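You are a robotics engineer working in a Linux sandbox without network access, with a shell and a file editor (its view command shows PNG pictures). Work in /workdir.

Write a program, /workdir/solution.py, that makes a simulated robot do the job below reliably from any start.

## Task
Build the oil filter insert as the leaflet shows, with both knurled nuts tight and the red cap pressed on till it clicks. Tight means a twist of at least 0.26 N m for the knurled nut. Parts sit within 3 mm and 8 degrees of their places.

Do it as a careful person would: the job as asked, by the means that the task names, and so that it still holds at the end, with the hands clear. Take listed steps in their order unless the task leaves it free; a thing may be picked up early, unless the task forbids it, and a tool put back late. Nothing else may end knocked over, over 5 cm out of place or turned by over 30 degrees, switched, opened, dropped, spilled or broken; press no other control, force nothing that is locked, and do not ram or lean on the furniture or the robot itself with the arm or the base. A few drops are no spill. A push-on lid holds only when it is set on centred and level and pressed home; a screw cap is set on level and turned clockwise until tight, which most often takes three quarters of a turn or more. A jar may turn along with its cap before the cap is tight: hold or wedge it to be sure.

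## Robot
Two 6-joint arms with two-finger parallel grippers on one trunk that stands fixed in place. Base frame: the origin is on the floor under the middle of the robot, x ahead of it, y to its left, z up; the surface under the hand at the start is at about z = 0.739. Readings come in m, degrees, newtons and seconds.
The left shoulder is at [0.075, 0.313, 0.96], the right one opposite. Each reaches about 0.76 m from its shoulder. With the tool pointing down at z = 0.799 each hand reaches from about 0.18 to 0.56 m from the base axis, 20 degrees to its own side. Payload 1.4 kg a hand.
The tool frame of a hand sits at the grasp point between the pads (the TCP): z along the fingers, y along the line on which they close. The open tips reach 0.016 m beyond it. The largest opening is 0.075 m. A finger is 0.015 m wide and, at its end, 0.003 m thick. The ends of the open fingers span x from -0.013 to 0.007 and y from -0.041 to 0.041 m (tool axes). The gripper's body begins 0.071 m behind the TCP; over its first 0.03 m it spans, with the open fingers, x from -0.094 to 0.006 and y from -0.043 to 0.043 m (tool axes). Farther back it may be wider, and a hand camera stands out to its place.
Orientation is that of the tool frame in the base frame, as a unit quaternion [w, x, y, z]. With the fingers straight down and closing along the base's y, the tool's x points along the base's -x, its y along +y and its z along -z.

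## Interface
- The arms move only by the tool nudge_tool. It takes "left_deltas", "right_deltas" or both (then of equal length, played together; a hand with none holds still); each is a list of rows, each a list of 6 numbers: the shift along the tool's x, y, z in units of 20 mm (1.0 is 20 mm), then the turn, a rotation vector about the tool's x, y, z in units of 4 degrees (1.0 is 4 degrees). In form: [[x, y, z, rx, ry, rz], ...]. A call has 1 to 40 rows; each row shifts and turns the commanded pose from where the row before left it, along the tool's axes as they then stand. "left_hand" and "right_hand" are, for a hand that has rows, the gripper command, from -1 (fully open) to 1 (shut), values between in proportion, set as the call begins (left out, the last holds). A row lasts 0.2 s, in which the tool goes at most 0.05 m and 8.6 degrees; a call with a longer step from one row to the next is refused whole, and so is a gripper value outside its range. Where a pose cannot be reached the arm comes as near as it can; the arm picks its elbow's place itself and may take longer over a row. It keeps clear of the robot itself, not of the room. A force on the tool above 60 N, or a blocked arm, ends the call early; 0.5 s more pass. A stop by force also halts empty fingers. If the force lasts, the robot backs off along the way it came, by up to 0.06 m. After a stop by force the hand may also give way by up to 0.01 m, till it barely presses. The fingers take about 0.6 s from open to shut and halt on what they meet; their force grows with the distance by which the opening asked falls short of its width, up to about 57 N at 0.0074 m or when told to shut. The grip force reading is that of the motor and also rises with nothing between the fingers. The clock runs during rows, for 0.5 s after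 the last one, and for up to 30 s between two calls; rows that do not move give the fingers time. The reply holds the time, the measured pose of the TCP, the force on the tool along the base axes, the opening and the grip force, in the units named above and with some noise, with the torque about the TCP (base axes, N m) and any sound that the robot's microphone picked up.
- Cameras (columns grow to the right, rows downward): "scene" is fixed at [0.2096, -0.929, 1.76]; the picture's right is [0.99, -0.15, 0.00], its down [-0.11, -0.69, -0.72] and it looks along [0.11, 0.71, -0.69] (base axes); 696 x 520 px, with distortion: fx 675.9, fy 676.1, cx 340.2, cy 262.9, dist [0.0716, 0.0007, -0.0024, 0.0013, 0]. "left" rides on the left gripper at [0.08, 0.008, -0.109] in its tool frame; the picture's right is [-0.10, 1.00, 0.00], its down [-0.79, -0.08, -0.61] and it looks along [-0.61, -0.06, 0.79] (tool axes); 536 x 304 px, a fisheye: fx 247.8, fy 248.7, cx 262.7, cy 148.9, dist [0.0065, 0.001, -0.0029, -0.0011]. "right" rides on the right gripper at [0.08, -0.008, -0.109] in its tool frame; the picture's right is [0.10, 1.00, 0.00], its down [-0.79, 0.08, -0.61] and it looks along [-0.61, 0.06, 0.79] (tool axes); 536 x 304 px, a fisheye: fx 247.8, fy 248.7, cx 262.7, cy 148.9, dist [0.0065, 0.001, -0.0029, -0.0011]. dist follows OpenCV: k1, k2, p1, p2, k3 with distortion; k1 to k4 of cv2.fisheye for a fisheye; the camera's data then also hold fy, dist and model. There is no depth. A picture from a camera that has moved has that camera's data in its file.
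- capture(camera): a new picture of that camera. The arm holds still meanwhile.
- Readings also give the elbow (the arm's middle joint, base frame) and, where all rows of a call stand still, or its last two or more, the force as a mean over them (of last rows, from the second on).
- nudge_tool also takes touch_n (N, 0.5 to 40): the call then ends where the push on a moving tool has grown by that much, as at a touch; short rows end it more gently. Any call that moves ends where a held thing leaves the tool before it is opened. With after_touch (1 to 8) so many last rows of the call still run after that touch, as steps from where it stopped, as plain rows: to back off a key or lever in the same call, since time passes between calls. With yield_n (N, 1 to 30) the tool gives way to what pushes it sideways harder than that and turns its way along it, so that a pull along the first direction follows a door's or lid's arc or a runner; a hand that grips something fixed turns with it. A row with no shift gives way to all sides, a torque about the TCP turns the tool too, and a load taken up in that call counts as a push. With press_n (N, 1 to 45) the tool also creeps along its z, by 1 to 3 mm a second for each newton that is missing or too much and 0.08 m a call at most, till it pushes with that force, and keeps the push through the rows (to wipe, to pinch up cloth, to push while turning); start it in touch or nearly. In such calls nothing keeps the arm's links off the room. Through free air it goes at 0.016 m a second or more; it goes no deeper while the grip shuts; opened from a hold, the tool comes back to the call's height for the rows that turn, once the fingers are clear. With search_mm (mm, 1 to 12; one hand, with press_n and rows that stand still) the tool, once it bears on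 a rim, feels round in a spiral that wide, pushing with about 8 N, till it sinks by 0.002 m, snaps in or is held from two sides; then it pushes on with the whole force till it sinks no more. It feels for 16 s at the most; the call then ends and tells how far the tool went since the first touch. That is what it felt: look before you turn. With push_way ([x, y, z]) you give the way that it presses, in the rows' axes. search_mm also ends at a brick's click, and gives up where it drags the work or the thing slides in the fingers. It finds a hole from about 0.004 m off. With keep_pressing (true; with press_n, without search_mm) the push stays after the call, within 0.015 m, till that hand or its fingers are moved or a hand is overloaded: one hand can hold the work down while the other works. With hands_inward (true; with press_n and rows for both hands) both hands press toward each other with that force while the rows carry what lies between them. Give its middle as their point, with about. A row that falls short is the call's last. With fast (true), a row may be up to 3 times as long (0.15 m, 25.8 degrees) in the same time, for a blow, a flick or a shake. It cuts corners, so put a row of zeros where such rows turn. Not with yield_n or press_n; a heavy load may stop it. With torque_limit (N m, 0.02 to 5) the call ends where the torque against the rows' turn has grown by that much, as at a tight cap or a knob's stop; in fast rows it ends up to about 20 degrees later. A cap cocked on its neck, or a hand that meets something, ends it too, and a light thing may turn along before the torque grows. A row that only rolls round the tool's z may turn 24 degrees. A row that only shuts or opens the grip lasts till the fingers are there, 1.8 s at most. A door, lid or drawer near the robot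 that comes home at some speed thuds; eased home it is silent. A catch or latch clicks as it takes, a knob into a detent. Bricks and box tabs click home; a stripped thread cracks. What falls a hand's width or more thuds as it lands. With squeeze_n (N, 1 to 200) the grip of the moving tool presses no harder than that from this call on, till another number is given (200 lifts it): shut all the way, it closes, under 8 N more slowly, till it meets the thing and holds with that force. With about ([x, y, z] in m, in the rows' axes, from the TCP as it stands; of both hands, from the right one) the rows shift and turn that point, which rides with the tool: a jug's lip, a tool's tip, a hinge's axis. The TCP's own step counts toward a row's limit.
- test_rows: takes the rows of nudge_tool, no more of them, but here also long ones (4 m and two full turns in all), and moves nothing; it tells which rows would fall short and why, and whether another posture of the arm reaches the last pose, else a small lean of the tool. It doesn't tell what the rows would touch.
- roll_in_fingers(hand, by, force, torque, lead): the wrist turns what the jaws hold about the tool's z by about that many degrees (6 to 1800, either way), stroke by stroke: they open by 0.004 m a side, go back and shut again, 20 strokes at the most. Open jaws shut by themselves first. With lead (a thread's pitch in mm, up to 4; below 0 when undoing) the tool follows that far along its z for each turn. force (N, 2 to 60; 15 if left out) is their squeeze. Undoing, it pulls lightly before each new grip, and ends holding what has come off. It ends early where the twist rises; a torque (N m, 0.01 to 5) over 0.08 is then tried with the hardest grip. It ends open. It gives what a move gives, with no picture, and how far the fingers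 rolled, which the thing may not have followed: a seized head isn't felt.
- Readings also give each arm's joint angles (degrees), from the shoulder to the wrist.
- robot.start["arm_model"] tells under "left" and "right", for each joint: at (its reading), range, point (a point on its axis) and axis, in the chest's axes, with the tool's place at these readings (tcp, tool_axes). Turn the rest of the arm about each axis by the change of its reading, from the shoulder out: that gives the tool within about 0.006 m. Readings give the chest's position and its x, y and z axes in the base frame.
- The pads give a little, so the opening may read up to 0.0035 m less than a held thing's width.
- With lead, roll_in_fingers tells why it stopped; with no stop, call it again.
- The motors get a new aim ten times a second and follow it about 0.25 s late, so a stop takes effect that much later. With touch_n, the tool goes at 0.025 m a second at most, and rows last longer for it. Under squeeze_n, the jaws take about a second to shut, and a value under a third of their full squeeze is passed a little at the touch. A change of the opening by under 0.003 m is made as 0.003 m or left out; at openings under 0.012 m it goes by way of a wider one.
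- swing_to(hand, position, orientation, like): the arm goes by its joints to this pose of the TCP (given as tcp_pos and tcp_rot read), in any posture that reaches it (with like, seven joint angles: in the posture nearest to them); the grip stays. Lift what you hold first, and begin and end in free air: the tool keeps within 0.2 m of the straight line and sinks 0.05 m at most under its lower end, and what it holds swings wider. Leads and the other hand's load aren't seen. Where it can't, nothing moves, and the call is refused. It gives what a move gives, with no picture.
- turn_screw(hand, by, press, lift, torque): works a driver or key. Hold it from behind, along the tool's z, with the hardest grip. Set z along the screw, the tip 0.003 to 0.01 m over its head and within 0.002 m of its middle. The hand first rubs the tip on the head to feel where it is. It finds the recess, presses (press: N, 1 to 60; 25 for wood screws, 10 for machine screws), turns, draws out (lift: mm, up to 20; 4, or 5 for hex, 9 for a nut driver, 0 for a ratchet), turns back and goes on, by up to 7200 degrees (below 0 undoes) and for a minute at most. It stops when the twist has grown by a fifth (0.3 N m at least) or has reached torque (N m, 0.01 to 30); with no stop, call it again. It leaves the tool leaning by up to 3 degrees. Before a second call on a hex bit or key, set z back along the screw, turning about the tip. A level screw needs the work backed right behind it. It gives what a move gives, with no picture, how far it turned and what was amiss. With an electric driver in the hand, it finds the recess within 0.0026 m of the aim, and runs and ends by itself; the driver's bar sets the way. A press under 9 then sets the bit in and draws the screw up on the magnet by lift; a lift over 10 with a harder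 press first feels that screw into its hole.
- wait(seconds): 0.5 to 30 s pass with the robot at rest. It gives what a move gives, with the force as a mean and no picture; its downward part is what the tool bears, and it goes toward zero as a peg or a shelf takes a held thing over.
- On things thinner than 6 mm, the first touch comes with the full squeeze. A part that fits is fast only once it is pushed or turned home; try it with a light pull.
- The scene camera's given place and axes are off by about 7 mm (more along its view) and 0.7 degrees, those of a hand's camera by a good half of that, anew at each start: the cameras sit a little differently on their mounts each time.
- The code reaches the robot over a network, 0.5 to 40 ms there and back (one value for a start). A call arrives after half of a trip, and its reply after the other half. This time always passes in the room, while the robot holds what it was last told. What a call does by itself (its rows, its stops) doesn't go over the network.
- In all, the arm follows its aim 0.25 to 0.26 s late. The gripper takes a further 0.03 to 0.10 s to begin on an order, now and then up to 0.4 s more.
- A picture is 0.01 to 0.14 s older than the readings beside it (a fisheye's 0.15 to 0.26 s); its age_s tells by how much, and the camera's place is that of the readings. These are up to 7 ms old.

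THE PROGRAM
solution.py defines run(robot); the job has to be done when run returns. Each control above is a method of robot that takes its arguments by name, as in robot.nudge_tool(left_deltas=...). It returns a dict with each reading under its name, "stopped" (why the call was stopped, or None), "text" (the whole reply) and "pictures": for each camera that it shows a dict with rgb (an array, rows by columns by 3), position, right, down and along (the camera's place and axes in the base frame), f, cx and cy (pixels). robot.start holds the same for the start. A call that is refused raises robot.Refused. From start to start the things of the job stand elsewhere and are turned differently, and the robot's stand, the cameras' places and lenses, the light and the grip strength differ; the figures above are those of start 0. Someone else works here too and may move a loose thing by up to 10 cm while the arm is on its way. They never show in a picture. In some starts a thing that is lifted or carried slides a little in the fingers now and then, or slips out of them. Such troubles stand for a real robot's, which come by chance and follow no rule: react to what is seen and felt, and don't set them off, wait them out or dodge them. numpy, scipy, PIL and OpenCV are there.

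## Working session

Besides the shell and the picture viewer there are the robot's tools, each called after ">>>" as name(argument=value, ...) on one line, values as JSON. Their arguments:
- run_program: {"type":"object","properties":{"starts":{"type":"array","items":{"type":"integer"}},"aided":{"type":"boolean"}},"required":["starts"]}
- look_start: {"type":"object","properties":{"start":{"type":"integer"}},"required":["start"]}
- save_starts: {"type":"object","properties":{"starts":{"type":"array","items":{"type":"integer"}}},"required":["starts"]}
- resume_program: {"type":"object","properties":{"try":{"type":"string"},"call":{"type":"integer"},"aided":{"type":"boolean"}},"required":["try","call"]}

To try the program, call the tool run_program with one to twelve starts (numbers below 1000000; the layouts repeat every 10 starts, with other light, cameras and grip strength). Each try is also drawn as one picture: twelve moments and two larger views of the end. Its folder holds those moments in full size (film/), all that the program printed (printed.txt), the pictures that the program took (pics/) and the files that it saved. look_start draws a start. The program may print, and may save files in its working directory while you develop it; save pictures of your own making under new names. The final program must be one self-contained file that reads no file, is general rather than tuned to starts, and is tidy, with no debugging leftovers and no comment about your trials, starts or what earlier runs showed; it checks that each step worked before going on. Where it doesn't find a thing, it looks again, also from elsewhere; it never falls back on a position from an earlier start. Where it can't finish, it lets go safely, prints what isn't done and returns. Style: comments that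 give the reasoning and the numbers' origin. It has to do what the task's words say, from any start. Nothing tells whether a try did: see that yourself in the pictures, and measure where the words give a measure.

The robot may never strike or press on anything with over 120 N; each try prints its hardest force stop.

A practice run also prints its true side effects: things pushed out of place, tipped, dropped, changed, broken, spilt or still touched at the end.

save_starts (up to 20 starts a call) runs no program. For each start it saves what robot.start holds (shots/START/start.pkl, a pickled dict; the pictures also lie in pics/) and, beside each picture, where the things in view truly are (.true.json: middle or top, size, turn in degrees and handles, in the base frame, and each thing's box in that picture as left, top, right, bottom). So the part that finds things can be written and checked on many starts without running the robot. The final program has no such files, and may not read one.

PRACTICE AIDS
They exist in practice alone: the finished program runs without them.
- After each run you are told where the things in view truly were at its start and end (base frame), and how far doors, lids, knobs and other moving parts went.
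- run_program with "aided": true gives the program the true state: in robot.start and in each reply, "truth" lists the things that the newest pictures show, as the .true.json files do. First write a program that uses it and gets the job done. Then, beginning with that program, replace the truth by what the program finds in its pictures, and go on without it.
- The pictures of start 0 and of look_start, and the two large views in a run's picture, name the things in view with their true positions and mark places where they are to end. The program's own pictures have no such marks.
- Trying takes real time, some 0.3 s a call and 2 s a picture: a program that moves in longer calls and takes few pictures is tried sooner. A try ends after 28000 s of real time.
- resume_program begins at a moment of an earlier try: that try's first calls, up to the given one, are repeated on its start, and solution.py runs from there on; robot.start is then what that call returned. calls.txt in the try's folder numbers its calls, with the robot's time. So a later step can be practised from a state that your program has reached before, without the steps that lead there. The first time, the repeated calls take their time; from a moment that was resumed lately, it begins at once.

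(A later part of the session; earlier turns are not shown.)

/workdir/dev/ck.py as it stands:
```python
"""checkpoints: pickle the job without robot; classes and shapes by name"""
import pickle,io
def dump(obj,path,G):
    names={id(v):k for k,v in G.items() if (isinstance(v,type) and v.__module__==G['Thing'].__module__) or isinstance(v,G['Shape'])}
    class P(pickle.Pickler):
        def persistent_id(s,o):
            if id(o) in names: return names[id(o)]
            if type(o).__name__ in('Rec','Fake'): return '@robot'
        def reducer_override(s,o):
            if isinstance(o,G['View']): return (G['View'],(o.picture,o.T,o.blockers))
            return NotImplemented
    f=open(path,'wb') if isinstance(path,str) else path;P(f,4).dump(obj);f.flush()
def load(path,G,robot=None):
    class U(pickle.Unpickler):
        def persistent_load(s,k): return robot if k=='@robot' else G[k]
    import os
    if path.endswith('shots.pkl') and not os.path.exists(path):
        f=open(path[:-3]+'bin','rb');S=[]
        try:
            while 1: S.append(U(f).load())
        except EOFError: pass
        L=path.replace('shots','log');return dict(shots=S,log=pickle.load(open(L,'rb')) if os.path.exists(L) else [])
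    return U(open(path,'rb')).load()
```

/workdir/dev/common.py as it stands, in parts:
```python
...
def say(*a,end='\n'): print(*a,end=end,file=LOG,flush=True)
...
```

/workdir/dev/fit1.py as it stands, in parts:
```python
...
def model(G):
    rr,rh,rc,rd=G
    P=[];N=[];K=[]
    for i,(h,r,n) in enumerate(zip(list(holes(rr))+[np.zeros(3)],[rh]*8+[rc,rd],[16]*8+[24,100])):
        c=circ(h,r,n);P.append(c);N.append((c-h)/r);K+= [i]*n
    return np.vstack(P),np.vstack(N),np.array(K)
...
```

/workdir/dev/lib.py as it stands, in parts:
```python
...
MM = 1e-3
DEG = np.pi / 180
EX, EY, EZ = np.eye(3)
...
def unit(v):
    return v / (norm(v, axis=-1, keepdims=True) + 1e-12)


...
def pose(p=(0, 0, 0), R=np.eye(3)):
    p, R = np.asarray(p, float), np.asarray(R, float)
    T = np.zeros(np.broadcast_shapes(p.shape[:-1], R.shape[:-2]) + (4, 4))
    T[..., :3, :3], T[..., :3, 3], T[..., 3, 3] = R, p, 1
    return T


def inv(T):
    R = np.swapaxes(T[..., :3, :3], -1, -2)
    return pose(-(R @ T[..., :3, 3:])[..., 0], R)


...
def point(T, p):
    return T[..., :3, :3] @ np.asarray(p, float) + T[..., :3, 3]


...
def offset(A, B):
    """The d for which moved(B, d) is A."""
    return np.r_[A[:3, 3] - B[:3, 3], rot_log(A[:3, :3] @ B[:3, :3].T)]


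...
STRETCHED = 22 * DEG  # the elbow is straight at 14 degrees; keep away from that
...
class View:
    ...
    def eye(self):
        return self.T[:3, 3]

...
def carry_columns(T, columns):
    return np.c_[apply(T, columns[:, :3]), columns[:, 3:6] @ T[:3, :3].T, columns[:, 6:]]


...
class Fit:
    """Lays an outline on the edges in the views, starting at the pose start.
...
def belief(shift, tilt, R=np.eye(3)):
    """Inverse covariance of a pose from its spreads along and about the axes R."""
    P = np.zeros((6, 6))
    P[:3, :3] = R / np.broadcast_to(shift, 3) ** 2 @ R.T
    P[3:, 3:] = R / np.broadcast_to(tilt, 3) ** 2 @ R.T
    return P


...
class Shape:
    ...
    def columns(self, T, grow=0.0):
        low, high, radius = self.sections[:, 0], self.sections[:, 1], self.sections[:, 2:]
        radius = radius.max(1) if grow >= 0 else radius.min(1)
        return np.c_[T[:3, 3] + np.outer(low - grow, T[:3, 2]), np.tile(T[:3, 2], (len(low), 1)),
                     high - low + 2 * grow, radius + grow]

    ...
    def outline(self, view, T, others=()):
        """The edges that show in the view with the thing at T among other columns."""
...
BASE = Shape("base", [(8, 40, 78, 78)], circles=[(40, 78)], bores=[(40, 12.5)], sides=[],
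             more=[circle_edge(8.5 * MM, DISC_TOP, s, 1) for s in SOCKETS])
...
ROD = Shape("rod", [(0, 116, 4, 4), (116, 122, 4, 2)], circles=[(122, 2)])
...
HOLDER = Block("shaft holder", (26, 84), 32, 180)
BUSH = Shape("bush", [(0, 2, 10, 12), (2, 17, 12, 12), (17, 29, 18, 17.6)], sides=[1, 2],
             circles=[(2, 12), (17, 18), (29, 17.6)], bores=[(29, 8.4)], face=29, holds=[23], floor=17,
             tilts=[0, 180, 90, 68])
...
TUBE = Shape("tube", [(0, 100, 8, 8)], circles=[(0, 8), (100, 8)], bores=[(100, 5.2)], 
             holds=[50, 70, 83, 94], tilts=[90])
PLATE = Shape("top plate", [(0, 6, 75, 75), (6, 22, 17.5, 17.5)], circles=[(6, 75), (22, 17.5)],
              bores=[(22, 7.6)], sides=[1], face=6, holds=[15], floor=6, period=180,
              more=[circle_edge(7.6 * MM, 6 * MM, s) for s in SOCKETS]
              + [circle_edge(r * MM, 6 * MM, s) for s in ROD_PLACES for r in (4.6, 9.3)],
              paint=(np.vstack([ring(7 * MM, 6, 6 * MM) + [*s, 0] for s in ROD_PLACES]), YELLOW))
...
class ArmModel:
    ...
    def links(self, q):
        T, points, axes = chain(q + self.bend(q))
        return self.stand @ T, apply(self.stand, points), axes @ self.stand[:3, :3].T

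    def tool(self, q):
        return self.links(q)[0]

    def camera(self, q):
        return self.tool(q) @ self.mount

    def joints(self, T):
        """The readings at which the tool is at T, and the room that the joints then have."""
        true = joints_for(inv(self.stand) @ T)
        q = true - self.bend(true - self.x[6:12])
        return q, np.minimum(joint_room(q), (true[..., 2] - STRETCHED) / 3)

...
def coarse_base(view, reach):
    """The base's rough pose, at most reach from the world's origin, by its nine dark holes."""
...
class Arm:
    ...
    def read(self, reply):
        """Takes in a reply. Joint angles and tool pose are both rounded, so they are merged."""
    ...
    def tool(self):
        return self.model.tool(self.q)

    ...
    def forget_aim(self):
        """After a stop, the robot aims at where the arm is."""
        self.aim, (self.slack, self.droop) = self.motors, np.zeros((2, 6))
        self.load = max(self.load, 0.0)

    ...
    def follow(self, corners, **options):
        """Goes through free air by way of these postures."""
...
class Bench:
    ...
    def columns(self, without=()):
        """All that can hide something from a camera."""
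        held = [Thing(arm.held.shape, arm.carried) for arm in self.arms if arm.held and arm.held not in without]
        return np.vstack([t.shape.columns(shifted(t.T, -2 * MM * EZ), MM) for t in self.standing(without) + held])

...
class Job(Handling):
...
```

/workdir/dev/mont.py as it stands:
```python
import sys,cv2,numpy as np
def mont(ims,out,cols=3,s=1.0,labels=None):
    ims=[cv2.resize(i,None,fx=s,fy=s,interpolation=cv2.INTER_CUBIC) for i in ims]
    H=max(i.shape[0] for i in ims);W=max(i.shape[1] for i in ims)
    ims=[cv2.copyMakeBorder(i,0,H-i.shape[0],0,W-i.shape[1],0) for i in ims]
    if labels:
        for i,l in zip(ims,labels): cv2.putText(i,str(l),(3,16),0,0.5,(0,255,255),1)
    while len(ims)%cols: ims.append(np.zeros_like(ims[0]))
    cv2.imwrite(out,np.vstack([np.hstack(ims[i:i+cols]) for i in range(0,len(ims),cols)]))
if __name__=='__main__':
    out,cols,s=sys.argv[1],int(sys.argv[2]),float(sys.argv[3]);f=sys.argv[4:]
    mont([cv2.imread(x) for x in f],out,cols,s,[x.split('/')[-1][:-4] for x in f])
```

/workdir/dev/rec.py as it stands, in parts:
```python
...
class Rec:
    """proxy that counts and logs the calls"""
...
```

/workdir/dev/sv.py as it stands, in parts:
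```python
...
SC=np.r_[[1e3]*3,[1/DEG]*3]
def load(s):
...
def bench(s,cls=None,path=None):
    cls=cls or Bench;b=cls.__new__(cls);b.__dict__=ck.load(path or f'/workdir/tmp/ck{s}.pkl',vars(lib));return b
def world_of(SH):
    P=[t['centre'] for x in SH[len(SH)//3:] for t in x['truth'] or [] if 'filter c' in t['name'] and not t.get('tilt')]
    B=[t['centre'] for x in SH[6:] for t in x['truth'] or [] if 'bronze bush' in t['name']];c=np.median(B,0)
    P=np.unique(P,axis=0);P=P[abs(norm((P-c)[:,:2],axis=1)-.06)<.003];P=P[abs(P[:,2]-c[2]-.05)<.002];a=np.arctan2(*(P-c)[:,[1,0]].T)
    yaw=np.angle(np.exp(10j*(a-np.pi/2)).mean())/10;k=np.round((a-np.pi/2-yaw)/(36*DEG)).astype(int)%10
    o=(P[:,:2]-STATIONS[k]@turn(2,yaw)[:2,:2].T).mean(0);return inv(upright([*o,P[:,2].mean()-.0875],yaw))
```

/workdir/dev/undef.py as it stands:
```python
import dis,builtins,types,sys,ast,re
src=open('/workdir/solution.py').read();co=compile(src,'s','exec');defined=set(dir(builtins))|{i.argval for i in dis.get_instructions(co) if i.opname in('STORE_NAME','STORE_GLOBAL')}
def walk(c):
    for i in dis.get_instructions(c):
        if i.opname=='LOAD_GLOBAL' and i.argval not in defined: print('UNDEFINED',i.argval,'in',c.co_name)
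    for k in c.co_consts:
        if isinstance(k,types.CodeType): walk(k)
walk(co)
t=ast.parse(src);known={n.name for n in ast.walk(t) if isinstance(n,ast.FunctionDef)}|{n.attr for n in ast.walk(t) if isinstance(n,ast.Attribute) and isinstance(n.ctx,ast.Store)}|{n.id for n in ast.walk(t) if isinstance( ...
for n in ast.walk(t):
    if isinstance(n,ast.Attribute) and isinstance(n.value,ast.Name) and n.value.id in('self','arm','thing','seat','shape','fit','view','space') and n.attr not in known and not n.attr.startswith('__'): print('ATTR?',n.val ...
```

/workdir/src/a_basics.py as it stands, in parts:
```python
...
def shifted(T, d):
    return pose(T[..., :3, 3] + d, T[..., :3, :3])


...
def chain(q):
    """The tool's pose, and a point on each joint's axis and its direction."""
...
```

View /workdir/tmp/m.png

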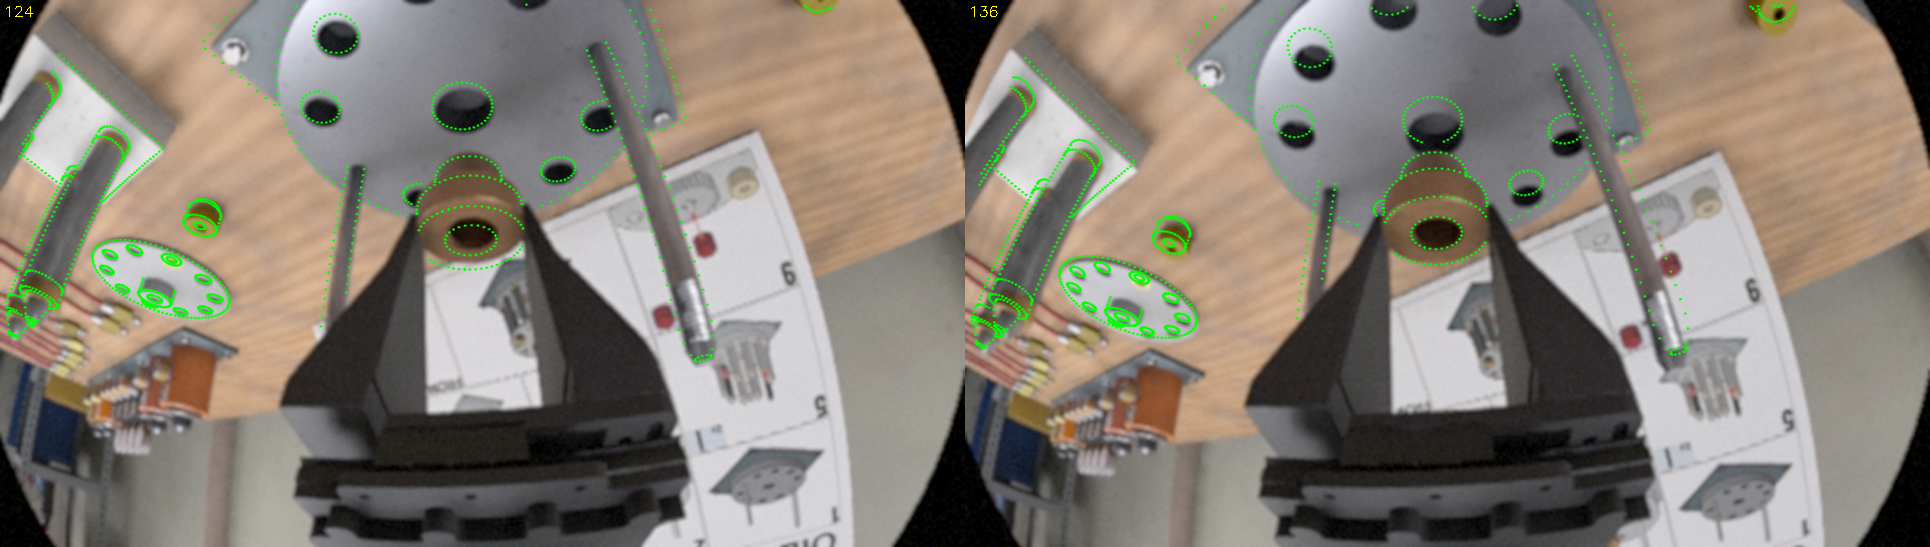

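```bash
cd /workdir/dev; cat > t62.py <<'E'
from sv import *
import sys
lib.note=lambda*a:None
b=bench(0,Job,'../runs/033_start35/ck109.pkl');arm=b.arms[0]
d=ck.load('../runs/033_start35/shots.pkl',vars(lib))
L={n:r for n,k,a,r in pickle.load(open('../runs/033_start35/log.pkl','rb'))}
for x in d['shots']:
    if not 110<x['n']<165: continue
    arm.read(L[x['n']-1]);arm.lash*=0
    q=arm.q;v=x['view'];print(x['n'],'q',q/DEG,'model-now vs used',offset(x['T0'],arm.model.camera(q))*SC)
    v.T=arm.model.camera(q);cols=b.columns()
    f=Fit([v],lambda v,T:BASE.outline(v,T,carry_columns(T,np.vstack([cols,BUSH.columns(x['things'][x['k']][1],MM)]) if x['k'] else cols)),np.eye(4),belief(5*MM,2*DEG),windows=(7,5,3,2,1.5))
    print('   free fit',offset(f.T@pose(.04*EZ),pose(.04*EZ))*SC,f.support,f.count)
E
python3 t62.py
```

```text
113 q [-4.77 56.64 56.01 43.2  93.02  4.9 ] model-now vs used [-0.03  0.82  0.02  0.05 -0.    0.18]
   free fit [ 1.01 -2.59 -1.08 -0.22 -0.1  -0.21] 0.9581312773362646 106
121 q [-4.92 61.02 58.28 37.87 92.77  5.14] model-now vs used [-0.    0.5   0.    0.   -0.    0.06]
   free fit [-0.73  1.18  1.79 -1.08 -1.5   0.63] 0.7488510310649872 18
124 q [-30.97  59.19  45.29  50.4   91.23  -0.82] model-now vs used [ 0.41  0.78  0.   -0.05  0.02  0.05]
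   free fit [ 1.64 -1.3   1.13 -0.11  0.05 -0.17] 0.9470201076813114 206
136 q [-31.26  64.42  34.81  58.81  90.52  -0.84] model-now vs used [-1.25 -0.52 -0.37  0.11  0.   -0.02]
   free fit [ 6.74 -1.89  3.61 -0.09 -0.27 -0.33] 0.9369223373665657 219
148 q [-31.3   66.24  30.43  61.42  90.59  -0.7 ] model-now vs used [-0.52  0.6  -0.33 -0.01  0.01  0.03]
   free fit [ 1.96  3.74  2.84 -7.51  2.09  2.75] 0.22716050479186778 209
160 q [-31.28  66.35  30.19  61.83  90.36  -0.67] model-now vs used [-1.22 -0.74 -0.33  0.08 -0.04 -0.05]
   free fit [ 4.53  0.98  0.91 -4.87 -2.02  4.51] 0.26820822304635533 211
```

```bash
cd /workdir/dev; cat > t62.py <<'E'
from sv import *
import sys
np.set_printoptions(precision=1)
b=bench(0,Job,'../runs/033_start35/ck109.pkl');arm=b.arms[0]
print(arm.model.x[6:12]/DEG,arm.model.x[18:]/DEG,STRETCHED/DEG)
d=ck.load('../runs/033_start35/shots.pkl',vars(lib));W=world_of(d['shots'][:120])
x=[x for x in d['shots'] if x['n']==136][0];grip=inv(x['tool'])@x['things'][x['k']][1]
for n,k,a,r in pickle.load(open('../runs/033_start35/log.pkl','rb')):
    if (121<n<150 or 240<n<254) and k[0]=='n':
        arm.read(r);arm.lash*=0
        t=[point(W,t['centre']) for t in r['truth'] if 'bush' in t['name']]
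        if t: print(n,arm.q/DEG,t[0]*1e3,(t[0]-point(arm.tool@grip,.0145*EZ))*1e3,r['left_ft_force'],r['left_ft_torque'])
E
python3 t62.py
```

```text
[ 0.6 -0.   0.6  3.1 -0.8  0.4] [1.3 0.4 0.7] 22.0
122 [-31.   59.2  45.3  50.4  91.2  -0.8] [ 2.1  0.3 87.5] [-1.7  1.5 -0.7] [-3.9, 2.5, -0.4] [-0.01, -0.05, -0.03]
125 [-31.4  64.6  39.9  53.8  90.5  -0.7] [-4.   1.9 61.5] [-3.7  2.6 -2.1] [-0.7, 0.5, -0.5] [0.01, -0.03, -0.01]
126 [-31.4  64.5  41.3  52.5  90.4  -1.1] [-4.   1.9 56.5] [-3.5  2.2 -1.8] [-0.7, 1.4, -1.7] [-0.02, -0.02, -0.01]
127 [-31.3  64.2  41.6  51.9  90.4  -0.8] [-2.   1.  57.5] [-3.8  1.  -1.9] [2.0, -1.4, -1.3] [-0.01, 0.0, 0.01]
128 [-31.2  64.3  42.3  51.3  90.6  -0.8] [-3.   1.  54.5] [-4.1  0.3 -1.5] [0.9, -1.2, -0.6] [0.0, -0.01, 0.02]
129 [-31.2  63.9  43.2  50.6  90.6  -0.9] [-2.9 -0.  54.5] [-3.9  0.1 -0.7] [1.8, -0.4, 3.4] [0.06, 0.15, -0.02]
130 [-31.4  64.5  41.4  51.9  90.9  -1.1] [-2.8 -1.  55.5] [-3.2  1.9 -2.4] [-2.8, 2.5, -1.3] [0.0, -0.02, -0.01]
131 [-31.5  64.2  42.5  51.3  90.7  -1.2] [-3.8 -1.1 54.5] [-2.4  1.2 -1. ] [-1.8, 0.9, -0.1] [-0.02, 0.03, 0.01]
132 [-31.4  64.2  41.5  51.4  90.5  -1.1] [-0.8 -1.9 58.5] [-3.9  1.4 -2.2] [-2.2, 1.7, -2.4] [-0.05, 0.03, 0.03]
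133 [-31.2  64.2  39.9  53.4  90.3  -1. ] [-1.9  0.  65.5] [-5.3  0.5 -2.3] [-1.4, 0.7, -1.0] [-0.06, -0.02, 0.01]
134 [-31.3  64.4  34.8  58.8  90.5  -0.8] [-6.   1.8 84.5] [-6.5  1.8 -3.2] [-1.1, 0.0, -2.6] [0.01, -0.05, 0.01]
137 [-31.   64.7  40.5  53.3  90.7  -0.9] [-5.   1.8 57.5] [-5.1 -0.2 -2.4] [2.1, -2.6, 0.0] [-0.01, 0.01, 0.01]
138 [-31.4  64.2  41.1  52.9  90.2  -0.7] [-4.1  2.9 59.5] [-4.   2.1 -2.2] [0.4, -0.1, -0.7] [-0.02, 0.0, 0.03]
139 [-31.4  64.2  42.   51.9  90.5  -1. ] [-4.   1.9 55.5] [-3.3  2.4 -2. ] [2.7, -2.0, -0.5] [-0.01, 0.02, 0.01]
140 [-31.4  64.2  42.   52.1  90.5  -0.8] [-5.   1.8 55.5] [-3.7  2.2 -2. ] [-1.8, 1.7, -1.0] [-0.01, 0.0, 0.03]
141 [-31.4  64.6  41.7  51.5  90.5  -0.7] [-1.9  0.  53.5] [-3.1  1.3 -2.1] [1.2, -1.0, 0.5] [0.04, 0.07, 0.02]
142 [-31.2  64.4  41.1  52.4  90.5  -0.6] [-3.   1.  58.5] [-5.2  0.1 -2.2] [-2.5, 0.7, -1.3] [-0.01, -0.05, 0.03]
143 [-31.2  64.6  41.7  52.4  90.6  -0.6] [-5.   1.8 54.5] [-4.  -0.1 -1.4] [0.7, -0.5, 0.6] [-0.01, 0.07, 0.02]
144 [-31.1  64.2  41.3  52.   90.7  -0.6] [-0.9  0.1 59.5] [-4.   0.2 -1.8] [-2.6, 1.6, -1.0] [-0.03, 0.01, 0.05]
145 [-31.1  64.2  39.8  53.8  90.6  -0.5] [-3.   1.  65.5] [-5.3  0.3 -2.6] [-0.9, 0.6, -1.7] [-0.04, -0.01, -0.03]
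146 [-31.3  66.2  30.4  61.4  90.6  -0.7] [-5.   1.8 87.5] [-7.2  3.4 -3.7] [-4.3, 1.1, -1.5] [0.01, -0.02, -0.04]
149 [-31.5  66.2  37.9  54.8  90.3  -1. ] [-5.   1.8 56.5] [-4.8  3.2 -2.2] [1.2, -1.5, 0.1] [0.0, 0.03, -0.02]
241 [-31.4  63.3  44.4  50.6  90.6  -0.8] [-6.   1.8 54.5] [-2.5  1.3 -0.4] [-1.7, 0.3, -0.6] [0.03, 0.04, -0.03]
242 [-31.4  62.8  45.1  49.7  90.6  -0.9] [-4.   0.9 54.5] [-2.   1.4 -1.6] [-0.3, 0.5, -0.8] [-0.01, 0.03, -0.02]
243 [-31.3  62.7  43.1  51.8  90.6  -0.8] [-4.   0.9 65.5] [-3.2  1.  -0.9] [-0.7, -0.5, -1.2] [-0.03, -0.02, -0.06]
244 [-31.4  66.6  30.   61.3  90.7  -0.8] [-5.9  0.8 81.5] [-8.9  3.9 -8.9] [0.7, 0.0, -0.4] [0.03, -0.05, -0.03]
247 [-31.2  58.3  52.2  43.9  91.3  -1.5] [-1.6 -4.  59.5] [-2.3 -1.6 -6.2] [4.2, -2.5, -1.4] [0.0, 0.0, 0.04]
248 [-31.1  57.7  53.2  43.1  91.3  -0.9] [ 0.3 -2.9 61.5] [-1.5 -1.5 -5.4] [-0.5, -0.1, -2.2] [-0.01, 0.04, 0.03]
249 [-31.1  58.   52.8  42.6  91.1  -1.2] [ 3.3 -3.7 60.5] [-1.6 -0.7 -6.1] [9.1, -6.1, -0.9] [0.03, 0.07, 0.0]
250 [-31.3  58.3  53.4  42.4  91.2  -1. ] [ 0.2 -1.9 55.5] [-0.9  1.3 -5.1] [1.2, 0.2, -0.9] [-0.04, -0.02, 0.03]
251 [-31.3  58.5  54.4  41.3  91.   -0.8] [ 0.2 -0.9 49.5] [-0.4  1.5 -5.1] [0.5, 0.1, 0.3] [0.09, 0.02, 0.0]
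252 [-31.5  59.1  54.9  40.4  90.5  -0.9] [ 0.2 -0.9 42.5] [-0.5  1.2 -5. ] [0.9, -0.4, -0.9] [0.04, 0.05, 0.01]
253 [-31.5  59.4  55.4  39.6  90.5  -1. ] [ 0.2 -0.9 37.5] [-0.4  1.2 -5. ] [-1.1, 0.3, 0.3] [0.03, 0.04, 0.0]
```

```bash
cd /workdir/dev; sed -n 120,185p ../src/a_basics.py; cat > t63.py <<'E'
from sv import *
np.set_printoptions(precision=1)
b=bench(0,Job,'../runs/033_start35/ck109.pkl');arm=b.arms[0]
for n,k,a,r in pickle.load(open('../runs/033_start35/log.pkl','rb')):
    if n in(122,125,134,146,253):
        arm.read(r);print(n,r['left_joint angles'],r['left_tcp_pos'],r['chest position'],r['left_elbow'],offset(arm.read_pose,shifted(chain(arm.motors)[0],arm.foot))*SC)
for s in arm.model.sightings: print(s[0]/DEG,offset(arm.model.camera(s[0])@s[1],np.eye(4))*SC)
print(arm.model.x*np.r_[SC,[1/DEG]*6,SC,[1/DEG]*3]);print(np.sqrt(np.diag(arm.model.covariance))*np.r_[SC,[1/DEG]*6,SC,[1/DEG]*3])
E
python3 t63.py
```

```text
    """Tool axes with a level closing line and the fingers leaning from down toward heading."""
    return turn(2, heading) @ turn(1, np.pi - np.asarray(lean))


# ---------------------------------------------------------------- arm kinematics
# Link lengths and joint ranges are those of robot.start["arm_model"], with the right arm's
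# signs. Poses here are relative to the point where the first axis meets the shoulder's level.

SHOULDER, UPPER_ARM, WRIST = 0.02, 0.264, 0.074
FOREARM, TOOL = np.array([-0.06, 0, 0.245]), np.array([0.044, 0, 0.1663])
JOINT_LOW = np.array([-148, -88, 2, -88, 2, -118]) * DEG
JOINT_HIGH = np.array([148, 118, 175, 88, 178, 118]) * DEG
STRETCHED = 22 * DEG  # the elbow is straight at 14 degrees; keep away from that


def chain(q):
    """The tool's pose, and a point on each joint's axis and its direction."""
    R1 = turn(2, q[..., 0])
    R2 = R1 @ turn(1, q[..., 1])
    R3 = R2 @ turn(1, q[..., 2])
    R4 = R3 @ turn(1, q[..., 3])
    R = R4 @ turn(0, q[..., 4] - np.pi / 2) @ turn(2, q[..., 5])
    shoulder = R1[..., 0] * SHOULDER
    elbow = shoulder + R2[..., 2] * UPPER_ARM
    wrist = elbow + R3 @ FOREARM
    hub = wrist + R4[..., 2] * WRIST
    points = np.stack([0 * hub, shoulder, elbow, wrist, hub, hub], -2)
    axes = np.stack([R1[..., 2], R1[..., 1], R1[..., 1], R1[..., 1], R4[..., 0], R[..., 2]], -2)
    return pose(hub + R @ TOOL, R), points, axes


def joints_for(T):
    """Joint angles with the elbow up; a pose out of reach gives a straight elbow."""
    hub = T[..., :3, 3] - T[..., :3, :3] @ TOOL
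    q1 = np.arctan2(hub[..., 1], hub[..., 0])
    M = turn(2, -q1) @ T[..., :3, :3]
    pitch = np.arctan2(M[..., 0, 2], M[..., 2, 2]) % (2 * np.pi)
    q5 = np.arccos(np.clip(M[..., 1, 2], -1, 1))
    N = turn(0, np.pi / 2 - q5) @ turn(1, -pitch) @ M
    x = np.hypot(hub[..., 0], hub[..., 1]) - SHOULDER - WRIST * np.sin(pitch)
    z = hub[..., 2] - WRIST * np.cos(pitch)
    a, b = UPPER_ARM, norm(FOREARM)
    bend = np.arccos(np.clip((x * x + z * z - a * a - b * b) / (2 * a * b), -1, 1))
    q2 = np.arctan2(x, z) - np.arctan2(b * np.sin(bend), a + b * np.cos(bend))
    q3 = bend + np.arctan2(-FOREARM[0], FOREARM[2])
    return np.stack([q1, q2, q3, pitch - q2 - q3, q5, np.arctan2(N[..., 1, 0], N[..., 0, 0])], -1)


def joint_room(q):
    """How far the joint that is nearest to its end still is from it."""
    room = np.minimum(q - JOINT_LOW, JOINT_HIGH - q).min(-1)
    return np.minimum(room, (q[..., 2] - STRETCHED) / 3)


def motion_per_joint(points, axes, at):
    """6 x 6: shift of the point at, and turn, for a unit turn of each joint."""
    return np.c_[np.cross(axes, at - points), axes].T


def sag_levers(q):
    """For the three pitch joints: how far out from each the weight behind it hangs."""
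    T, points, axes = chain(q)
    weight = points[..., 4, :] + 0.06 * T[..., :3, 2]
    levers = np.cross(axes[..., 1:4, :], weight[..., None, :] - points[..., 1:4, :])
    return -levers[..., 2]

122 [31.0, 59.2, 0.0, 45.3, 50.4, 88.8, 0.8] [0.539, 0.0076, 0.8558] [0.0, -0.0001, 0.96] [0.271, 0.1728, 1.095] [ 0.  0.  0. -0.  0.  0.]
125 [31.4, 64.6, 0.0, 39.9, 53.8, 89.4, 0.7] [0.5358, 0.0071, 0.8305] [0.0, -0.0001, 0.96] [0.281, 0.165, 1.073] [-0.   0.  -0.   0.1 -0.   0. ]
134 [31.3, 64.4, 0.0, 34.8, 58.8, 89.5, 0.8] [0.5365, 0.0081, 0.8546] [0.0, -0.0001, 0.96] [0.281, 0.166, 1.0739] [ 0.1 -0.   0.   0.   0.1  0. ]
146 [31.3, 66.2, 0.0, 30.4, 61.4, 89.4, 0.7] [0.538, 0.0066, 0.8581] [0.0, -0.0001, 0.96] [0.2837, 0.164, 1.0661] [ 0. -0. -0.  0.  0.  0.]
253 [31.5, 59.4, 0.0, 55.4, 39.6, 89.5, 1.0] [0.5356, 0.0062, 0.8101] [0.0, -0.0001, 0.96] [0.2709, 0.171, 1.094] [ 0.1  0.  -0.   0.   0.  -0.1]
[-30.5   7.5  91.   61.3  77.8 -23.2] [ 0.1 -0.   0.  -0.   0.1 -0.1]
[-26.1  28.6  59.6  82.9  95.9  93. ] [0.1 1.  0.3 0.2 0.  0.1]
[-47.8   7.  103.7  24.2  82.3 -54.4] [ 0.3 -0.3  0.7 -0.1 -0.   0. ]
[-55.   44.4  48.7  37.   59.8 -70. ] [-0.3  0.4  0.3 -0.1 -0.   0.1]
[-12.1   9.3  99.5  26.9 113.5  72.9] [-0.   0.2  0.4 -0.  -0.  -0. ]
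[-12.    2.4 115.2  -1.7 106.9  58.4] [-0.6 -0.8  0.3 -0.  -0.1 -0.2]
[-40.7  -8.3 124.6   9.9  46.2   8. ] [ 0.9  0.6  0.1  0.  -0.   0.1]
[-31.   13.6  82.3  78.6  89.1 -86.4] [ 0.2  0.4 -0.5 -0.   0.1  0. ]
[ -7.7  27.1  69.9  76.1  87.3 -17.6] [-0.9 -0.9 -0.3 -0.1  0.1 -0.1]
[ -5.8  38.5  49.7  74.   87.7 -15.1] [ 0.1  0.2 -0.2  0.  -0.  -0. ]
[-17.9  30.1  63.8  48.7  91.8  46.5] [-0.1  0.1 -0.2  0.  -0.  -0. ]
[-21.4  32.6  62.9  79.7  90.  -59.6] [-0.3 -0.8  0.4 -0.1 -0.  -0. ]
[  0.5  12.4  95.7  31.5 104.1  11.6] [ 0.3 -0.3  0.2 -0.  -0.  -0. ]
[-19.6  17.7  93.4  15.8  76.8  34.6] [ 0.   0.4 -0.5  0.   0.   0. ]
[-16.1  35.1  55.6  57.6 105.1  73.6] [-0.3 -0.2 -0.7  0.   0.1 -0. ]
[-31.6  35.9  56.1  71.3  91.8  49.2] [-0.  0.  0.  0. -0.  0.]
[-11.1 -14.2  -2.1   0.   -0.8   2.5   0.6  -0.    0.6   3.1  -0.8   0.4  -0.4  -1.5  -5.9  -0.2   0.2  -0.8   1.3   0.4   0.7]
[0.7 0.6 1.3 0.1 0.1 2.7 2.7 0.3 0.4 0.2 0.1 0.2 0.2 0.4 0.5 0.  0.  0.2 0.5 0.9 1. ]
```

```bash
cd /workdir/dev; cat > t64.py <<'E'
"""radial error of the initial calibration against the elbow angle"""
from sv import *
import sys,glob
np.set_printoptions(precision=1)
R=[]
for run in sorted(glob.glob('../runs/033_start*')):
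    first=min(glob.glob(run+'/ck*.pkl'),key=lambda f:int(f.split('/ck')[-1][:-4]))
    b=bench(0,Job,first);d=ck.load(run+'/shots.pkl',vars(lib))
    L={n:r for n,k,a,r in pickle.load(open(run+'/log.pkl','rb'))}
    for x in d['shots']:
        if x['n']<115 or x['n']>700: continue
        arm=b.arms[x['arm']=='right'];arm.read(L[x['n']-1]);arm.lash*=0;q=arm.q
        if q[2]>52*DEG: continue
        v=x['view'];v.T=arm.model.camera(q)
        cols=np.vstack([a.columns(shifted(T,-2*MM*EZ),MM) for a,T in x['things']])
        f=Fit([v],lambda v,T:BASE.outline(v,T,carry_columns(T,cols)),np.eye(4),belief(5*MM,.5*DEG),windows=(10,7,5,3,2,1.5))
        if f.support>.75 and f.count>80:
            e=offset(f.T@x['tool'],x['tool'])*SC;u=unit((x['tool'][:3,3]-arm.model.stand[:3,3])*[1,1,0])
            R.append((int(run[-2:]),arm.side,x['n'],*q[1:4]/DEG,e[:3]@u,e[2],e[3:]@np.cross(EZ,u),arm.model.x[8]/DEG))
R=np.array(R);pickle.dump(R,open('../tmp/R.pkl','wb'))
R=R[np.argsort(R[:,4])]
for r in R[R[:,4]<42]:
    if not(r[0]==35 and 150<r[2]<245): print(r)
for lo in range(42,52,3): k=(R[:,4]>lo)&(R[:,4]<lo+3);print(lo,k.sum(),R[k,6:9].mean(0),R[k,6:9].std(0))
E
python3 t64.py
```

```text
[ 35.    1.  246.   66.6  30.   61.3   8.2   4.3  -0.3   0.6]
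[ 35.    1.  148.   66.2  30.4  61.4   8.1   4.2  -0.3   0.6]
[ 35.    1.  136.   64.4  34.8  58.8   6.5   3.6  -0.3   0.6]
[ 39.   -1.  240.   48.2  34.9  81.1   0.2   0.5   0.1  -0.1]
[ 39.    1.  665.   49.   34.9  82.2  -0.    0.3   0.1   0.6]
[ 31.    1.  301.   59.4  36.   61.2  -0.1   0.5  -0.    0.7]
[ 39.   -1.  693.   44.4  37.   81.3  -0.4   0.1  -0.2  -0.1]
[ 39.   -1.  605.   46.1  38.6  79.4   0.5   0.7   0.2  -0.1]
[ 34.    1.  646.   47.2  39.1  83.7  -0.2  -0.    0.    0.5]
[ 33.    1.  223.   54.2  40.   74.8   0.3   0.3   0.2  -0.3]
[ 39.   -1.  287.   45.1  40.5  77.8  -0.7   0.6  -0.2  -0.1]
[ 39.    1.  618.   46.2  41.3  72.5  -0.   -0.2  -0.    0.6]
[ 30.    1.  180.   55.8  41.4  65.1   0.7   0.5  -0.    0. ]
[ 39.   -1.  390.   45.1  41.5  79.3   0.4   0.9   0.1  -0.1]
42 10 [ 0.1  0.4 -0.1] [0.7 0.6 0.1]
45 13 [ 0.5  0.5 -0. ] [0.9 0.7 0.1]
48 17 [-0.2  0.1 -0.1] [0.6 0.9 0.1]
51 3 [-0.3  0.2 -0.1] [0.5 0.5 0.1]
```

```bash
cd /workdir/dev; cat > t62.py <<'E'
from sv import *
import sys
np.set_printoptions(precision=2)
b=bench(0,Job,'../runs/033_start35/ck109.pkl');arm=b.arms[0]
d=ck.load('../runs/033_start35/shots.pkl',vars(lib))
L={n:r for n,k,a,r in pickle.load(open('../runs/033_start35/log.pkl','rb'))};ims=[]
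for x in d['shots']:
    if not 122<x['n']<290: continue
    if x['arm']!='left': continue
    arm.read(L[x['n']-1]);arm.lash*=0
    q=arm.q;v=x['view'];v.T=arm.model.camera(q)
    cols=np.vstack([a.columns(shifted(T,-2*MM*EZ),MM) for a,T in x['things']])
    o=lambda v,T:np.vstack([BASE.outline(v,T,carry_columns(T,cols))]+[a.outline(v,T@U) for a,U in x['things'] if a in(ROD,PLATE,TUBE,HOLDER)])
    f=Fit([v],o,np.eye(4),belief(8*MM,3*DEG),coarse_base(v,.015),windows=(10,7,5,3,2,1.5,1.5))
    e=offset(f.T@arm.tool,arm.tool);T,P,A=arm.model.links(q)
    print(x['n'],q[1:4]/DEG,e*SC,'%.2f'%f.support,'dq',(arm.model.joints(inv(f.T)@arm.tool)[0]-q)/DEG,L[x['n']-1]['left_ft_force'])
E
python3 t62.py
```

```text
124 [59.19 45.29 50.4 ] [ 1.6  -1.08  1.33 -0.05  0.07 -0.17] 0.85 dq [-0.01 -0.8   1.84 -1.07 -0.14 -0.14] [-3.4, 2.3, -2.0]
136 [64.42 34.81 58.81] [ 8.43 -1.68  4.46  0.27  1.68 -1.34] 0.51 dq [-0.51 -6.61 13.99 -8.94 -1.12 -1.58] [-2.1, 0.3, -1.7]
148 [66.24 30.43 61.42] [ 7.12 -3.59  4.25 -0.03 -0.39 -0.6 ] 0.86 dq [ 0.01 -3.93  8.56 -4.26 -0.03 -0.61] [-2.3, 1.7, -1.2]
160 [66.35 30.19 61.83] [11.1  -1.6   5.92  0.56  2.49 -1.74] 0.44 dq [ -0.72  -9.64  20.36 -13.1   -1.45  -2.12] [-2.5, 1.6, -0.8]
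173 [65.6 33.2 60.3] [ 9.72 -3.29  5.3   0.56  3.56 -2.48] 0.38 dq [ -0.68  -9.98  20.96 -14.25  -2.16  -2.63] [0.1, 0.2, -1.3]
185 [67.05 29.52 61.79] [ 8.46 -2.21  4.62 -0.06 -0.37 -0.44] 0.84 dq [-0.2  -4.36  9.52 -4.8  -0.08 -0.65] [0.2, -1.0, -1.0]
197 [65.23 33.41 59.98] [ 9.85 -1.37  4.55  0.2   2.19 -1.7 ] 0.47 dq [ -0.72  -7.88  16.53 -10.62  -1.58  -2.03] [-0.5, 0.6, -1.9]
209 [65.87 31.6  60.63] [ 1.97 -3.32 13.97  0.12  2.28 -4.22] 0.28 dq [ -0.21  -5.77  14.66 -10.85  -2.37  -3.89] [-3.5, 2.6, -2.8]
221 [67.69 27.7  62.9 ] [15.02 -1.53  6.   -0.67  4.81 -4.2 ] 0.33 dq [ -1.79 -13.08  27.4  -17.95  -4.75  -4.7 ] [0.3, 0.5, -0.1]
233 [64.22 35.71 58.51] [ 5.26 -2.79  3.6  -0.03 -0.22 -0.43] 0.85 dq [ 0.01 -2.58  5.78 -2.97 -0.05 -0.42] [2.2, 0.0, -1.4]
246 [66.57 30.   61.33] [ 9.31 -3.36  5.8   0.58  1.56 -1.51] 0.50 dq [ -0.3   -8.28  17.62 -10.94  -0.81  -1.65] [-0.3, -1.2, 0.2]
259 [55.36 45.82 52.24] [ 1.76  1.06  0.96 -0.07  0.07  0.05] 0.88 dq [-0.22 -0.47  1.1  -0.65 -0.15 -0.13] [-0.3, 0.1, -0.3]
262 [  6.42 117.11  28.92] [ 38.08  -8.8  -15.83  -1.86  -0.08  -4.71] 0.29 dq [ 1.03 -8.91  5.48  3.57 -3.18 -2.64] [0.5, -0.2, 0.9]
270 [ 14.22 114.71  24.21] [17.54 41.45  2.87  1.49 -1.73 -4.22] 0.35 dq [ -6.48  -2.31   2.6    3.31  -2.78 -10.53] [-0.4, 0.8, -4.1]
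273 [52.6 42.8 55.2] [  1.59 -10.01  -3.68   0.98  -1.11   3.82] 0.33 dq [ 1.66 -0.86  0.67  0.95  3.56  4.4 ] [-0.7, 1.3, -1.1]
287 [41.87 66.61 43.01] [ 0.78  1.61  0.68 -0.05  0.13  0.04] 0.85 dq [-0.25 -0.06  0.28 -0.3  -0.18 -0.14] [2.2, -1.5, 0.5]
```

```bash
cd /workdir; cat dev/rec.py dev/build.sh; cat > dev/main_h.py <<'E'
def run(robot):
    try: exec(open('/workdir/tmp/exp.py').read(),dict(globals(),robot=robot))
    except Trouble as e: say('trouble',e)
E
cat > tmp/exp.py <<'E'
robot=Rec(robot,122)
b=Job.__new__(Job);b.__dict__=ck.load('/workdir/runs/033_start35/ck109.pkl',globals(),robot);JOB[0]=b
arm=b.arms[0];arm.read(robot.start);arm.forget_aim();arm.opening=0
rec=[]
def go(*q):
    arm.follow([np.array(q)*DEG])
    t=[t['centre'] for t in arm.reply['truth'] if 'bush' in t['name']]
    rec.append((arm.q,arm.tool,t));say(arm.q/DEG,t,arm.reply['left_tcp_pos'],arm.reply['left_ft_force'])
for q in [(-31,59,45,50),(-31,62,40,54),(-31,64.5,35,58.5),(-31,66,30.5,61.5),(-31,60,30.5,67.5),(-31,55,30.5,72.5),(-31,50,30.5,77.5),(-31,45,30.5,82.5),(-31,42,45,70),(-31,38,55,65)]:
    go(*q,90.6,-.8)
pickle.dump(rec,open('rec.pkl','wb'))
E
dev/build.sh main_h.py
```

```text
import pickle,time,numpy as np
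class Rec:
    """proxy that counts and logs the calls"""
    def __init__(s,robot,n=0): s._r=robot;s.start=robot.start;s.Refused=robot.Refused;s.n=n;s.log=[]
    def __getattr__(s,k):
        if k.startswith('_'): raise AttributeError(k)
        f=getattr(s._r,k)
        def call(**a):
            r=f(**a);s.n+=1
            s.log.append((s.n,k,a,{x:y for x,y in r.items() if x!='pictures'}));return r
        return call
#!/bin/bash
# usage: build.sh [dev main]
cd /workdir; cat src/*.py > dev/lib.py; cp dev/lib.py solution.py
[ -n "$1" ] && cat dev/common.py dev/$1 >> solution.py
python3 -m py_compile solution.py && wc -l solution.py
python3 dev/undef.py
1896 solution.py
ATTR? fit any 1447
```

>>> resume_program(try="033_start35", call=122, aided=true)

```text
start 35: the program ran to its end; ended at 304 s after 10 calls; force stops 0; side effects: cf bush is still touched; picture: runs/043_start35/film.png
truly, at the start (base frame, m): filter candle middle [0.449, 0.222, 0.809], turned -86.0 degrees; filter candle middle [0.504, 0.227, 0.809], turned -86.0 degrees; filter candle middle [0.453, 0.167, 0.809], turned -86.0 degrees; filter candle middle [0.509, 0.171, 0.809], turned -86.0 degrees; filter candle middle [0.376, -0.137, 0.809], turned -101.0 degrees; filter candle middle [0.431, -0.148, 0.809], turned -101.0 degrees; filter candle middle [0.365, -0.192, 0.809], turned -101.0 degrees; filter candle middle [0.42, -0.203, 0.809], turned -101.0 degrees; distance tube middle [0.472, 0.423, 0.819], turned -123.0 degrees; distance tube middle [0.408, 0.326, 0.819], turned -123.0 degrees; bronze bush middle [0.608, 0.251, 0.752], turned -173.0 degrees; drive shaft middle [0.44, 0.374, 0.823], turned -123.0 degrees; top plate middle [0.529, -0.34, 0.748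], turned 98.0 degrees; gear wheel middle [0.367, 0.057, 0.744], turned 125.0 degrees; retaining cap middle [0.385, 0.173, 0.745], turned -123.0 degrees; knurled nut middle [0.578, 0.191, 0.745], turned 106.0 degrees
truly, at the end (base frame, m): filter candle middle [0.449, 0.222, 0.809], turned -86.0 degrees; filter candle middle [0.504, 0.227, 0.809], turned -86.0 degrees; filter candle middle [0.453, 0.167, 0.809], turned -86.0 degrees; filter candle middle [0.509, 0.171, 0.809], turned -86.0 degrees; filter candle middle [0.376, -0.137, 0.809], turned -101.0 degrees; filter candle middle [0.431, -0.148, 0.809], turned -101.0 degrees; filter candle middle [0.365, -0.192, 0.809], turned -101.0 degrees; filter candle middle [0.42, -0.203, 0.809], turned -101.0 degrees; distance tube middle [0.472, 0.423, 0.819], turned -123.0 degrees; distance tube middle [0.408, 0.326, 0.819], turned -123.0 degrees; bronze bush middle [0.473, 0.058, 0.945], turned 166.0 degrees; drive shaft middle [0.44, 0.374, 0.823], turned -123.0 degrees; top plate middle [0.529, -0.34, 0.748], turned 98.0 degrees; gear wheel middle [0.367, 0.057, 0.744], turned 125.0 degrees; retaining cap middle [0.385, 0.173, 0.745], turned -123.0 degrees; knurled nut middle [0.578, 0.191, 0.745], turned 106.0 degrees
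```

```bash
cd /workdir; cat runs/043_start35/log.txt; cd dev; python3 -c "
from sv import *
R=pickle.load(open('../runs/043_start35/rec.pkl','rb'))
d=ck.load('../runs/033_start35/shots.pkl',vars(lib));W=world_of(d['shots'][:120])
for q,T,t in R: print(q[1:4]/DEG,point(inv(T),point(W,t[0]))*1e3)"
```

```text
[-31.1  59.3  45.6  49.8  90.4  -0.9] [[0.544, 0.017, 0.822]] [0.5405, 0.008, 0.8538] [1.6, -0.8, -0.9]
[-31.1  61.1  41.7  53.   90.6  -0.8] [[0.542, 0.018, 0.823]] [0.5403, 0.0087, 0.8549] [-3.1, 1.9, -1.6]
[-31.1  64.   36.5  57.5  90.6  -0.7] [[0.536, 0.021, 0.819]] [0.5374, 0.01, 0.8511] [0.9, -1.3, -1.1]
[-31.1  65.3  31.4  61.   90.6  -0.6] [[0.537, 0.021, 0.829]] [0.5396, 0.0089, 0.8624] [-3.4, 1.9, -1.5]
[-31.1  60.5  30.6  67.4  90.6  -1. ] [[0.521, 0.03, 0.873]] [0.5242, 0.0182, 0.906] [3.5, -1.8, -1.0]
[-31.1  56.   29.2  73.3  90.6  -1. ] [[0.506, 0.038, 0.915]] [0.509, 0.0273, 0.9482] [0.0, 0.1, -1.8]
[-31.1  50.7  29.8  77.9  90.6  -1.1] [[0.489, 0.048, 0.955]] [0.4902, 0.0384, 0.9874] [2.6, -1.3, 0.1]
[-31.1  44.7  31.7  81.7  90.6  -0.9] [[0.469, 0.06, 0.992]] [0.4688, 0.0509, 1.024] [2.7, -1.0, 0.0]
[-31.1  42.4  44.7  70.2  90.6  -1. ] [[0.483, 0.052, 0.958]] [0.48, 0.0445, 0.9881] [4.3, -1.1, 0.7]
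[-31.1  37.9  55.5  64.6  90.6  -0.9] [[0.473, 0.058, 0.945]] [0.4697, 0.0509, 0.9748] [1.6, -0.5, 0.0]
[59.3  45.59 49.79] [ 6.62 -0.38 23.03]
[61.07 41.7  53.01] [ 7.99 -0.2  22.86]
[63.98 36.48 57.5 ] [10.67 -0.84 22.84]
[65.31 31.38 60.96] [12.91 -0.35 23.41]
[60.46 30.59 67.42] [13.27 -0.34 23.37]
[56.01 29.19 73.28] [12.97 -1.04 24.02]
[50.68 29.8  77.91] [11.13 -0.92 24.04]
[44.73 31.7  81.68] [ 9.84 -1.02 24.29]
[42.43 44.74 70.23] [ 5.93 -0.78 23.02]
[37.86 55.49 64.62] [ 4.83 -1.01 23.12]
```

```bash
cd /workdir/dev; cat > t65.py <<'E'
from sv import *
import glob
np.set_printoptions(precision=1)
D=[]
for run in sorted(glob.glob('../runs/033_start*')):
    last=max(glob.glob(run+'/ck*.pkl'),key=lambda f:int(f.split('/ck')[-1][:-4]))
    b=bench(0,Job,last);d=ck.load(run+'/shots.pkl',vars(lib))
    try: W=world_of(d['shots'][:110])
    except Exception: W=None
    for a in b.arms:
        m=a.model;x=m.x*np.r_[SC,[1/DEG]*6,SC,[1/DEG]*3]
        print(run[-2:],a.name[0],len(m.sightings),offset(m.stand,W@pose(a.foot))*SC if W is not None and np.isfinite(W).all() else '',x[6:12],x[12:15],x[18:])
        D.append(dict(run=run,side=a.side,W=W,foot=a.foot,model=m.__dict__))
pickle.dump(D,open('../tmp/cal.pkl','wb'))
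E
python3 t65.py 2>&1 | grep -v Warn
```

```text
  yaw=np.angle(np.exp(10j*(a-np.pi/2)).mean())/10;k=np.round((a-np.pi/2-yaw)/(36*DEG)).astype(int)%10
  ret = ret.dtype.type(ret / rcount)
  o=(P[:,:2]-STATIONS[k]@turn(2,yaw)[:2,:2].T).mean(0);return inv(upright([*o,P[:,2].mean()-.0875],yaw))
  ret = um.true_divide(
30 l 26 [-10.7   1.1   0.7  -0.   -0.7   0.6] [-0.8  0.2 -0.  -2.6 -1.   0.1] [ 0.1 -1.6  1.5] [1.1 0.1 1.3]
30 r 20 [-6.   0.2 -1.2 -0.  -0.6  0.4] [-0.9 -0.4  0.3 -1.5 -1.4  0.6] [ 5.8  1.7 -1.6] [1.6 0.1 0.9]
31 l 24 [ 6.7  2.1 -0.7  0.2 -1.  -0.4] [ 0.9 -0.1  0.6  0.9  2.3  3.4] [-0.1 -0.3  0.2] [1.7 0.4 0.5]
31 r 19 [ 0.7 -4.3 -0.4 -0.  -0.6 -1.1] [ 0.7  0.   0.1  0.1 -1.2  4.6] [-8.4  2.6  6. ] [1.2 0.5 0.7]
32 l 23 [-7.4  2.3 -0.5  0.1 -0.3  1.3] [-0.1 -0.2 -0.4 -1.1  3.7  1. ] [-1.5 -0.8  7.3] [1.5 0.4 0.8]
32 r 20 [ 1.8  2.6 -3.1  0.  -0.2  0.6] [-0.2 -0.9 -0.1  0.5  1.5 -1.6] [ 2.3  1.9 -1. ] [1.5 0.7 0.3]
33 l 27 [-5.3  3.5 -0.8 -0.  -0.9  1.2] [-0.7  0.6 -0.6 -0.8  2.1  1.2] [-0.9  1.  -1.6] [1.1 0.6 0.9]
33 r 18 [ 5.2  6.  -4.1 -0.1 -0.7  1.9] [-0.5 -0.4 -0.3  1.5  5.3 -1.3] [ 2.2  1.  -7.7] [1.8 1.  1.1]
34 l 160  [ 0.7  0.4 -0.1 -1.  -2.1 -2.2] [-0.3 -1.3  0.9] [1.4 1.2 0.9]
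34 r 141  [ 0.8 -0.   0.1 -2.  -1.6 -5. ] [-0.4 -0.3  2. ] [ 1.1 -0.2  1.8]
35 l 138 [14.1  2.9 -1.8  0.1 -0.9 -1. ] [ 0.6  0.3  0.1  3.3 -0.8  0.4] [-0.3 -1.5 -6.1] [1.3 0.7 0.7]
35 r 127 [-0.1  0.9 -0.8  0.  -0.9 -0.7] [ 0.7  0.1  0.4 -0.5 -0.  -1.4] [ 4.6  0.1 -7.3] [1.1 0.5 0.6]
36 l 98  [ 0.4  0.3 -0.2 -0.9  0.2  0.9] [ 3.6 -0.4 -0.7] [1.2 0.2 0.8]
36 r 101  [ 0.4 -0.  -0.1  1.4  0.3  1. ] [ 6.  -1.8  1.1] [1.4 0.4 0.7]
37 l 27 [-3.2 -2.4 -1.3  0.  -0.7  1.9] [-1.1 -0.  -0.  -0.4  2.   5.3] [-1.6 -2.4  0.2] [1.4 0.2 1.1]
37 r 18 [ 5.4 -4.6 -0.8 -0.4 -1.   1.5] [-1.3  0.2  0.1  0.5 -0.9 -2.1] [-1.2 -0.1 -5.2] [1.3 1.  0.4]
38 l 25 [-5.  -2.3  0.3  0.  -1.2 -0.7] [ 0.5  0.3  0.5 -1.2 -1.3 -1.9] [1.5 1.9 0.2] [ 1.5 -0.2  1.8]
38 r 22 [ 3.2 -2.6 -1.5  0.2 -1.2 -0.2] [0.7 0.5 0.1 0.4 1.  2.9] [ 2.8  4.7 -1.8] [1.4 0.6 0.6]
39 l 147  [-0.9  0.   0.7  0.3  2.9  2.2] [-1.6 -1.1  5.9] [1.5 0.2 0.7]
39 r 139  [-1.   0.1  0.   0.4 -0.4  0.1] [ 0.9 -0.4 -1.5] [ 1.3 -0.4  1.7]
```

```bash
cd /workdir; grep -m1 "bush l\|bush r" runs/033_start30/log.txt | cut -c1-200; grep -n "capture" runs/033_start30/calls.txt | sed -n '30,40p' | tr '\n' ' '
cat > tmp/exp.py <<'E'
import glob
S=35 if abs(robot.start['left_joint angles'][1]-59.2)<.1 else 30
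robot=Rec(robot,122)
b=Job.__new__(Job);b.__dict__=ck.load(min(glob.glob('/workdir/runs/033_start%d/ck*.pkl'%S),key=lambda f:int(f.split('/ck')[-1][:-4])),globals(),robot);JOB[0]=b
arm=b.arms[robot.start['right_width']<.05];arm.read(robot.start);arm.forget_aim();arm.opening=0
rec=[]
def go(q):
    arm.follow([q])
    t=[t['centre'] for t in arm.reply['truth'] if 'bush' in t['name']]
    rec.append((arm.q,arm.tool,t))
arm.follow([arm.q+np.array([0,-22,5,17,0,0])*DEG])
h=arm.q[0]/DEG
for q1,el,lean in[(h,25,25),(h/3,35,35),(-h/2,22,20)]:
    for q3 in [80,65,55,48,43,39,35,31,27,23,19,21,25,29,33,37,41,45,51,60,72,90]:
        q2=90-el-(q3-14)/2
        go(np.array([q1,q2,q3,min(180-lean-q2-q3,86),90.6,0])*DEG)
pickle.dump((rec,arm.side),open('rec.pkl','wb'))
E
```

```text
109 bush l 15/23  seen 0.1,-0.6,0.5 72 at -0.1,0.2,0.1 grip -0.8,-0.6,-0.3 77 B grip 0.2,0.1,-0.3 79 B hover -0.7,1.7,18.6 end 0.5,0.3,0.6 askew 0.20 seen 0.4,-0.6,-0.0 84
97:97 202.0 s capture 100:100 206.8 s capture 103:103 211.4 s capture 106:106 217.4 s capture 109:109 221.5 s capture 113:113 263.1 s capture 121:121 274.7 s capture 124:124 282.5 s capture 137:137 304.0 s capture 140:140 313.6 s capture 148:148 326.4 s capture 
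```

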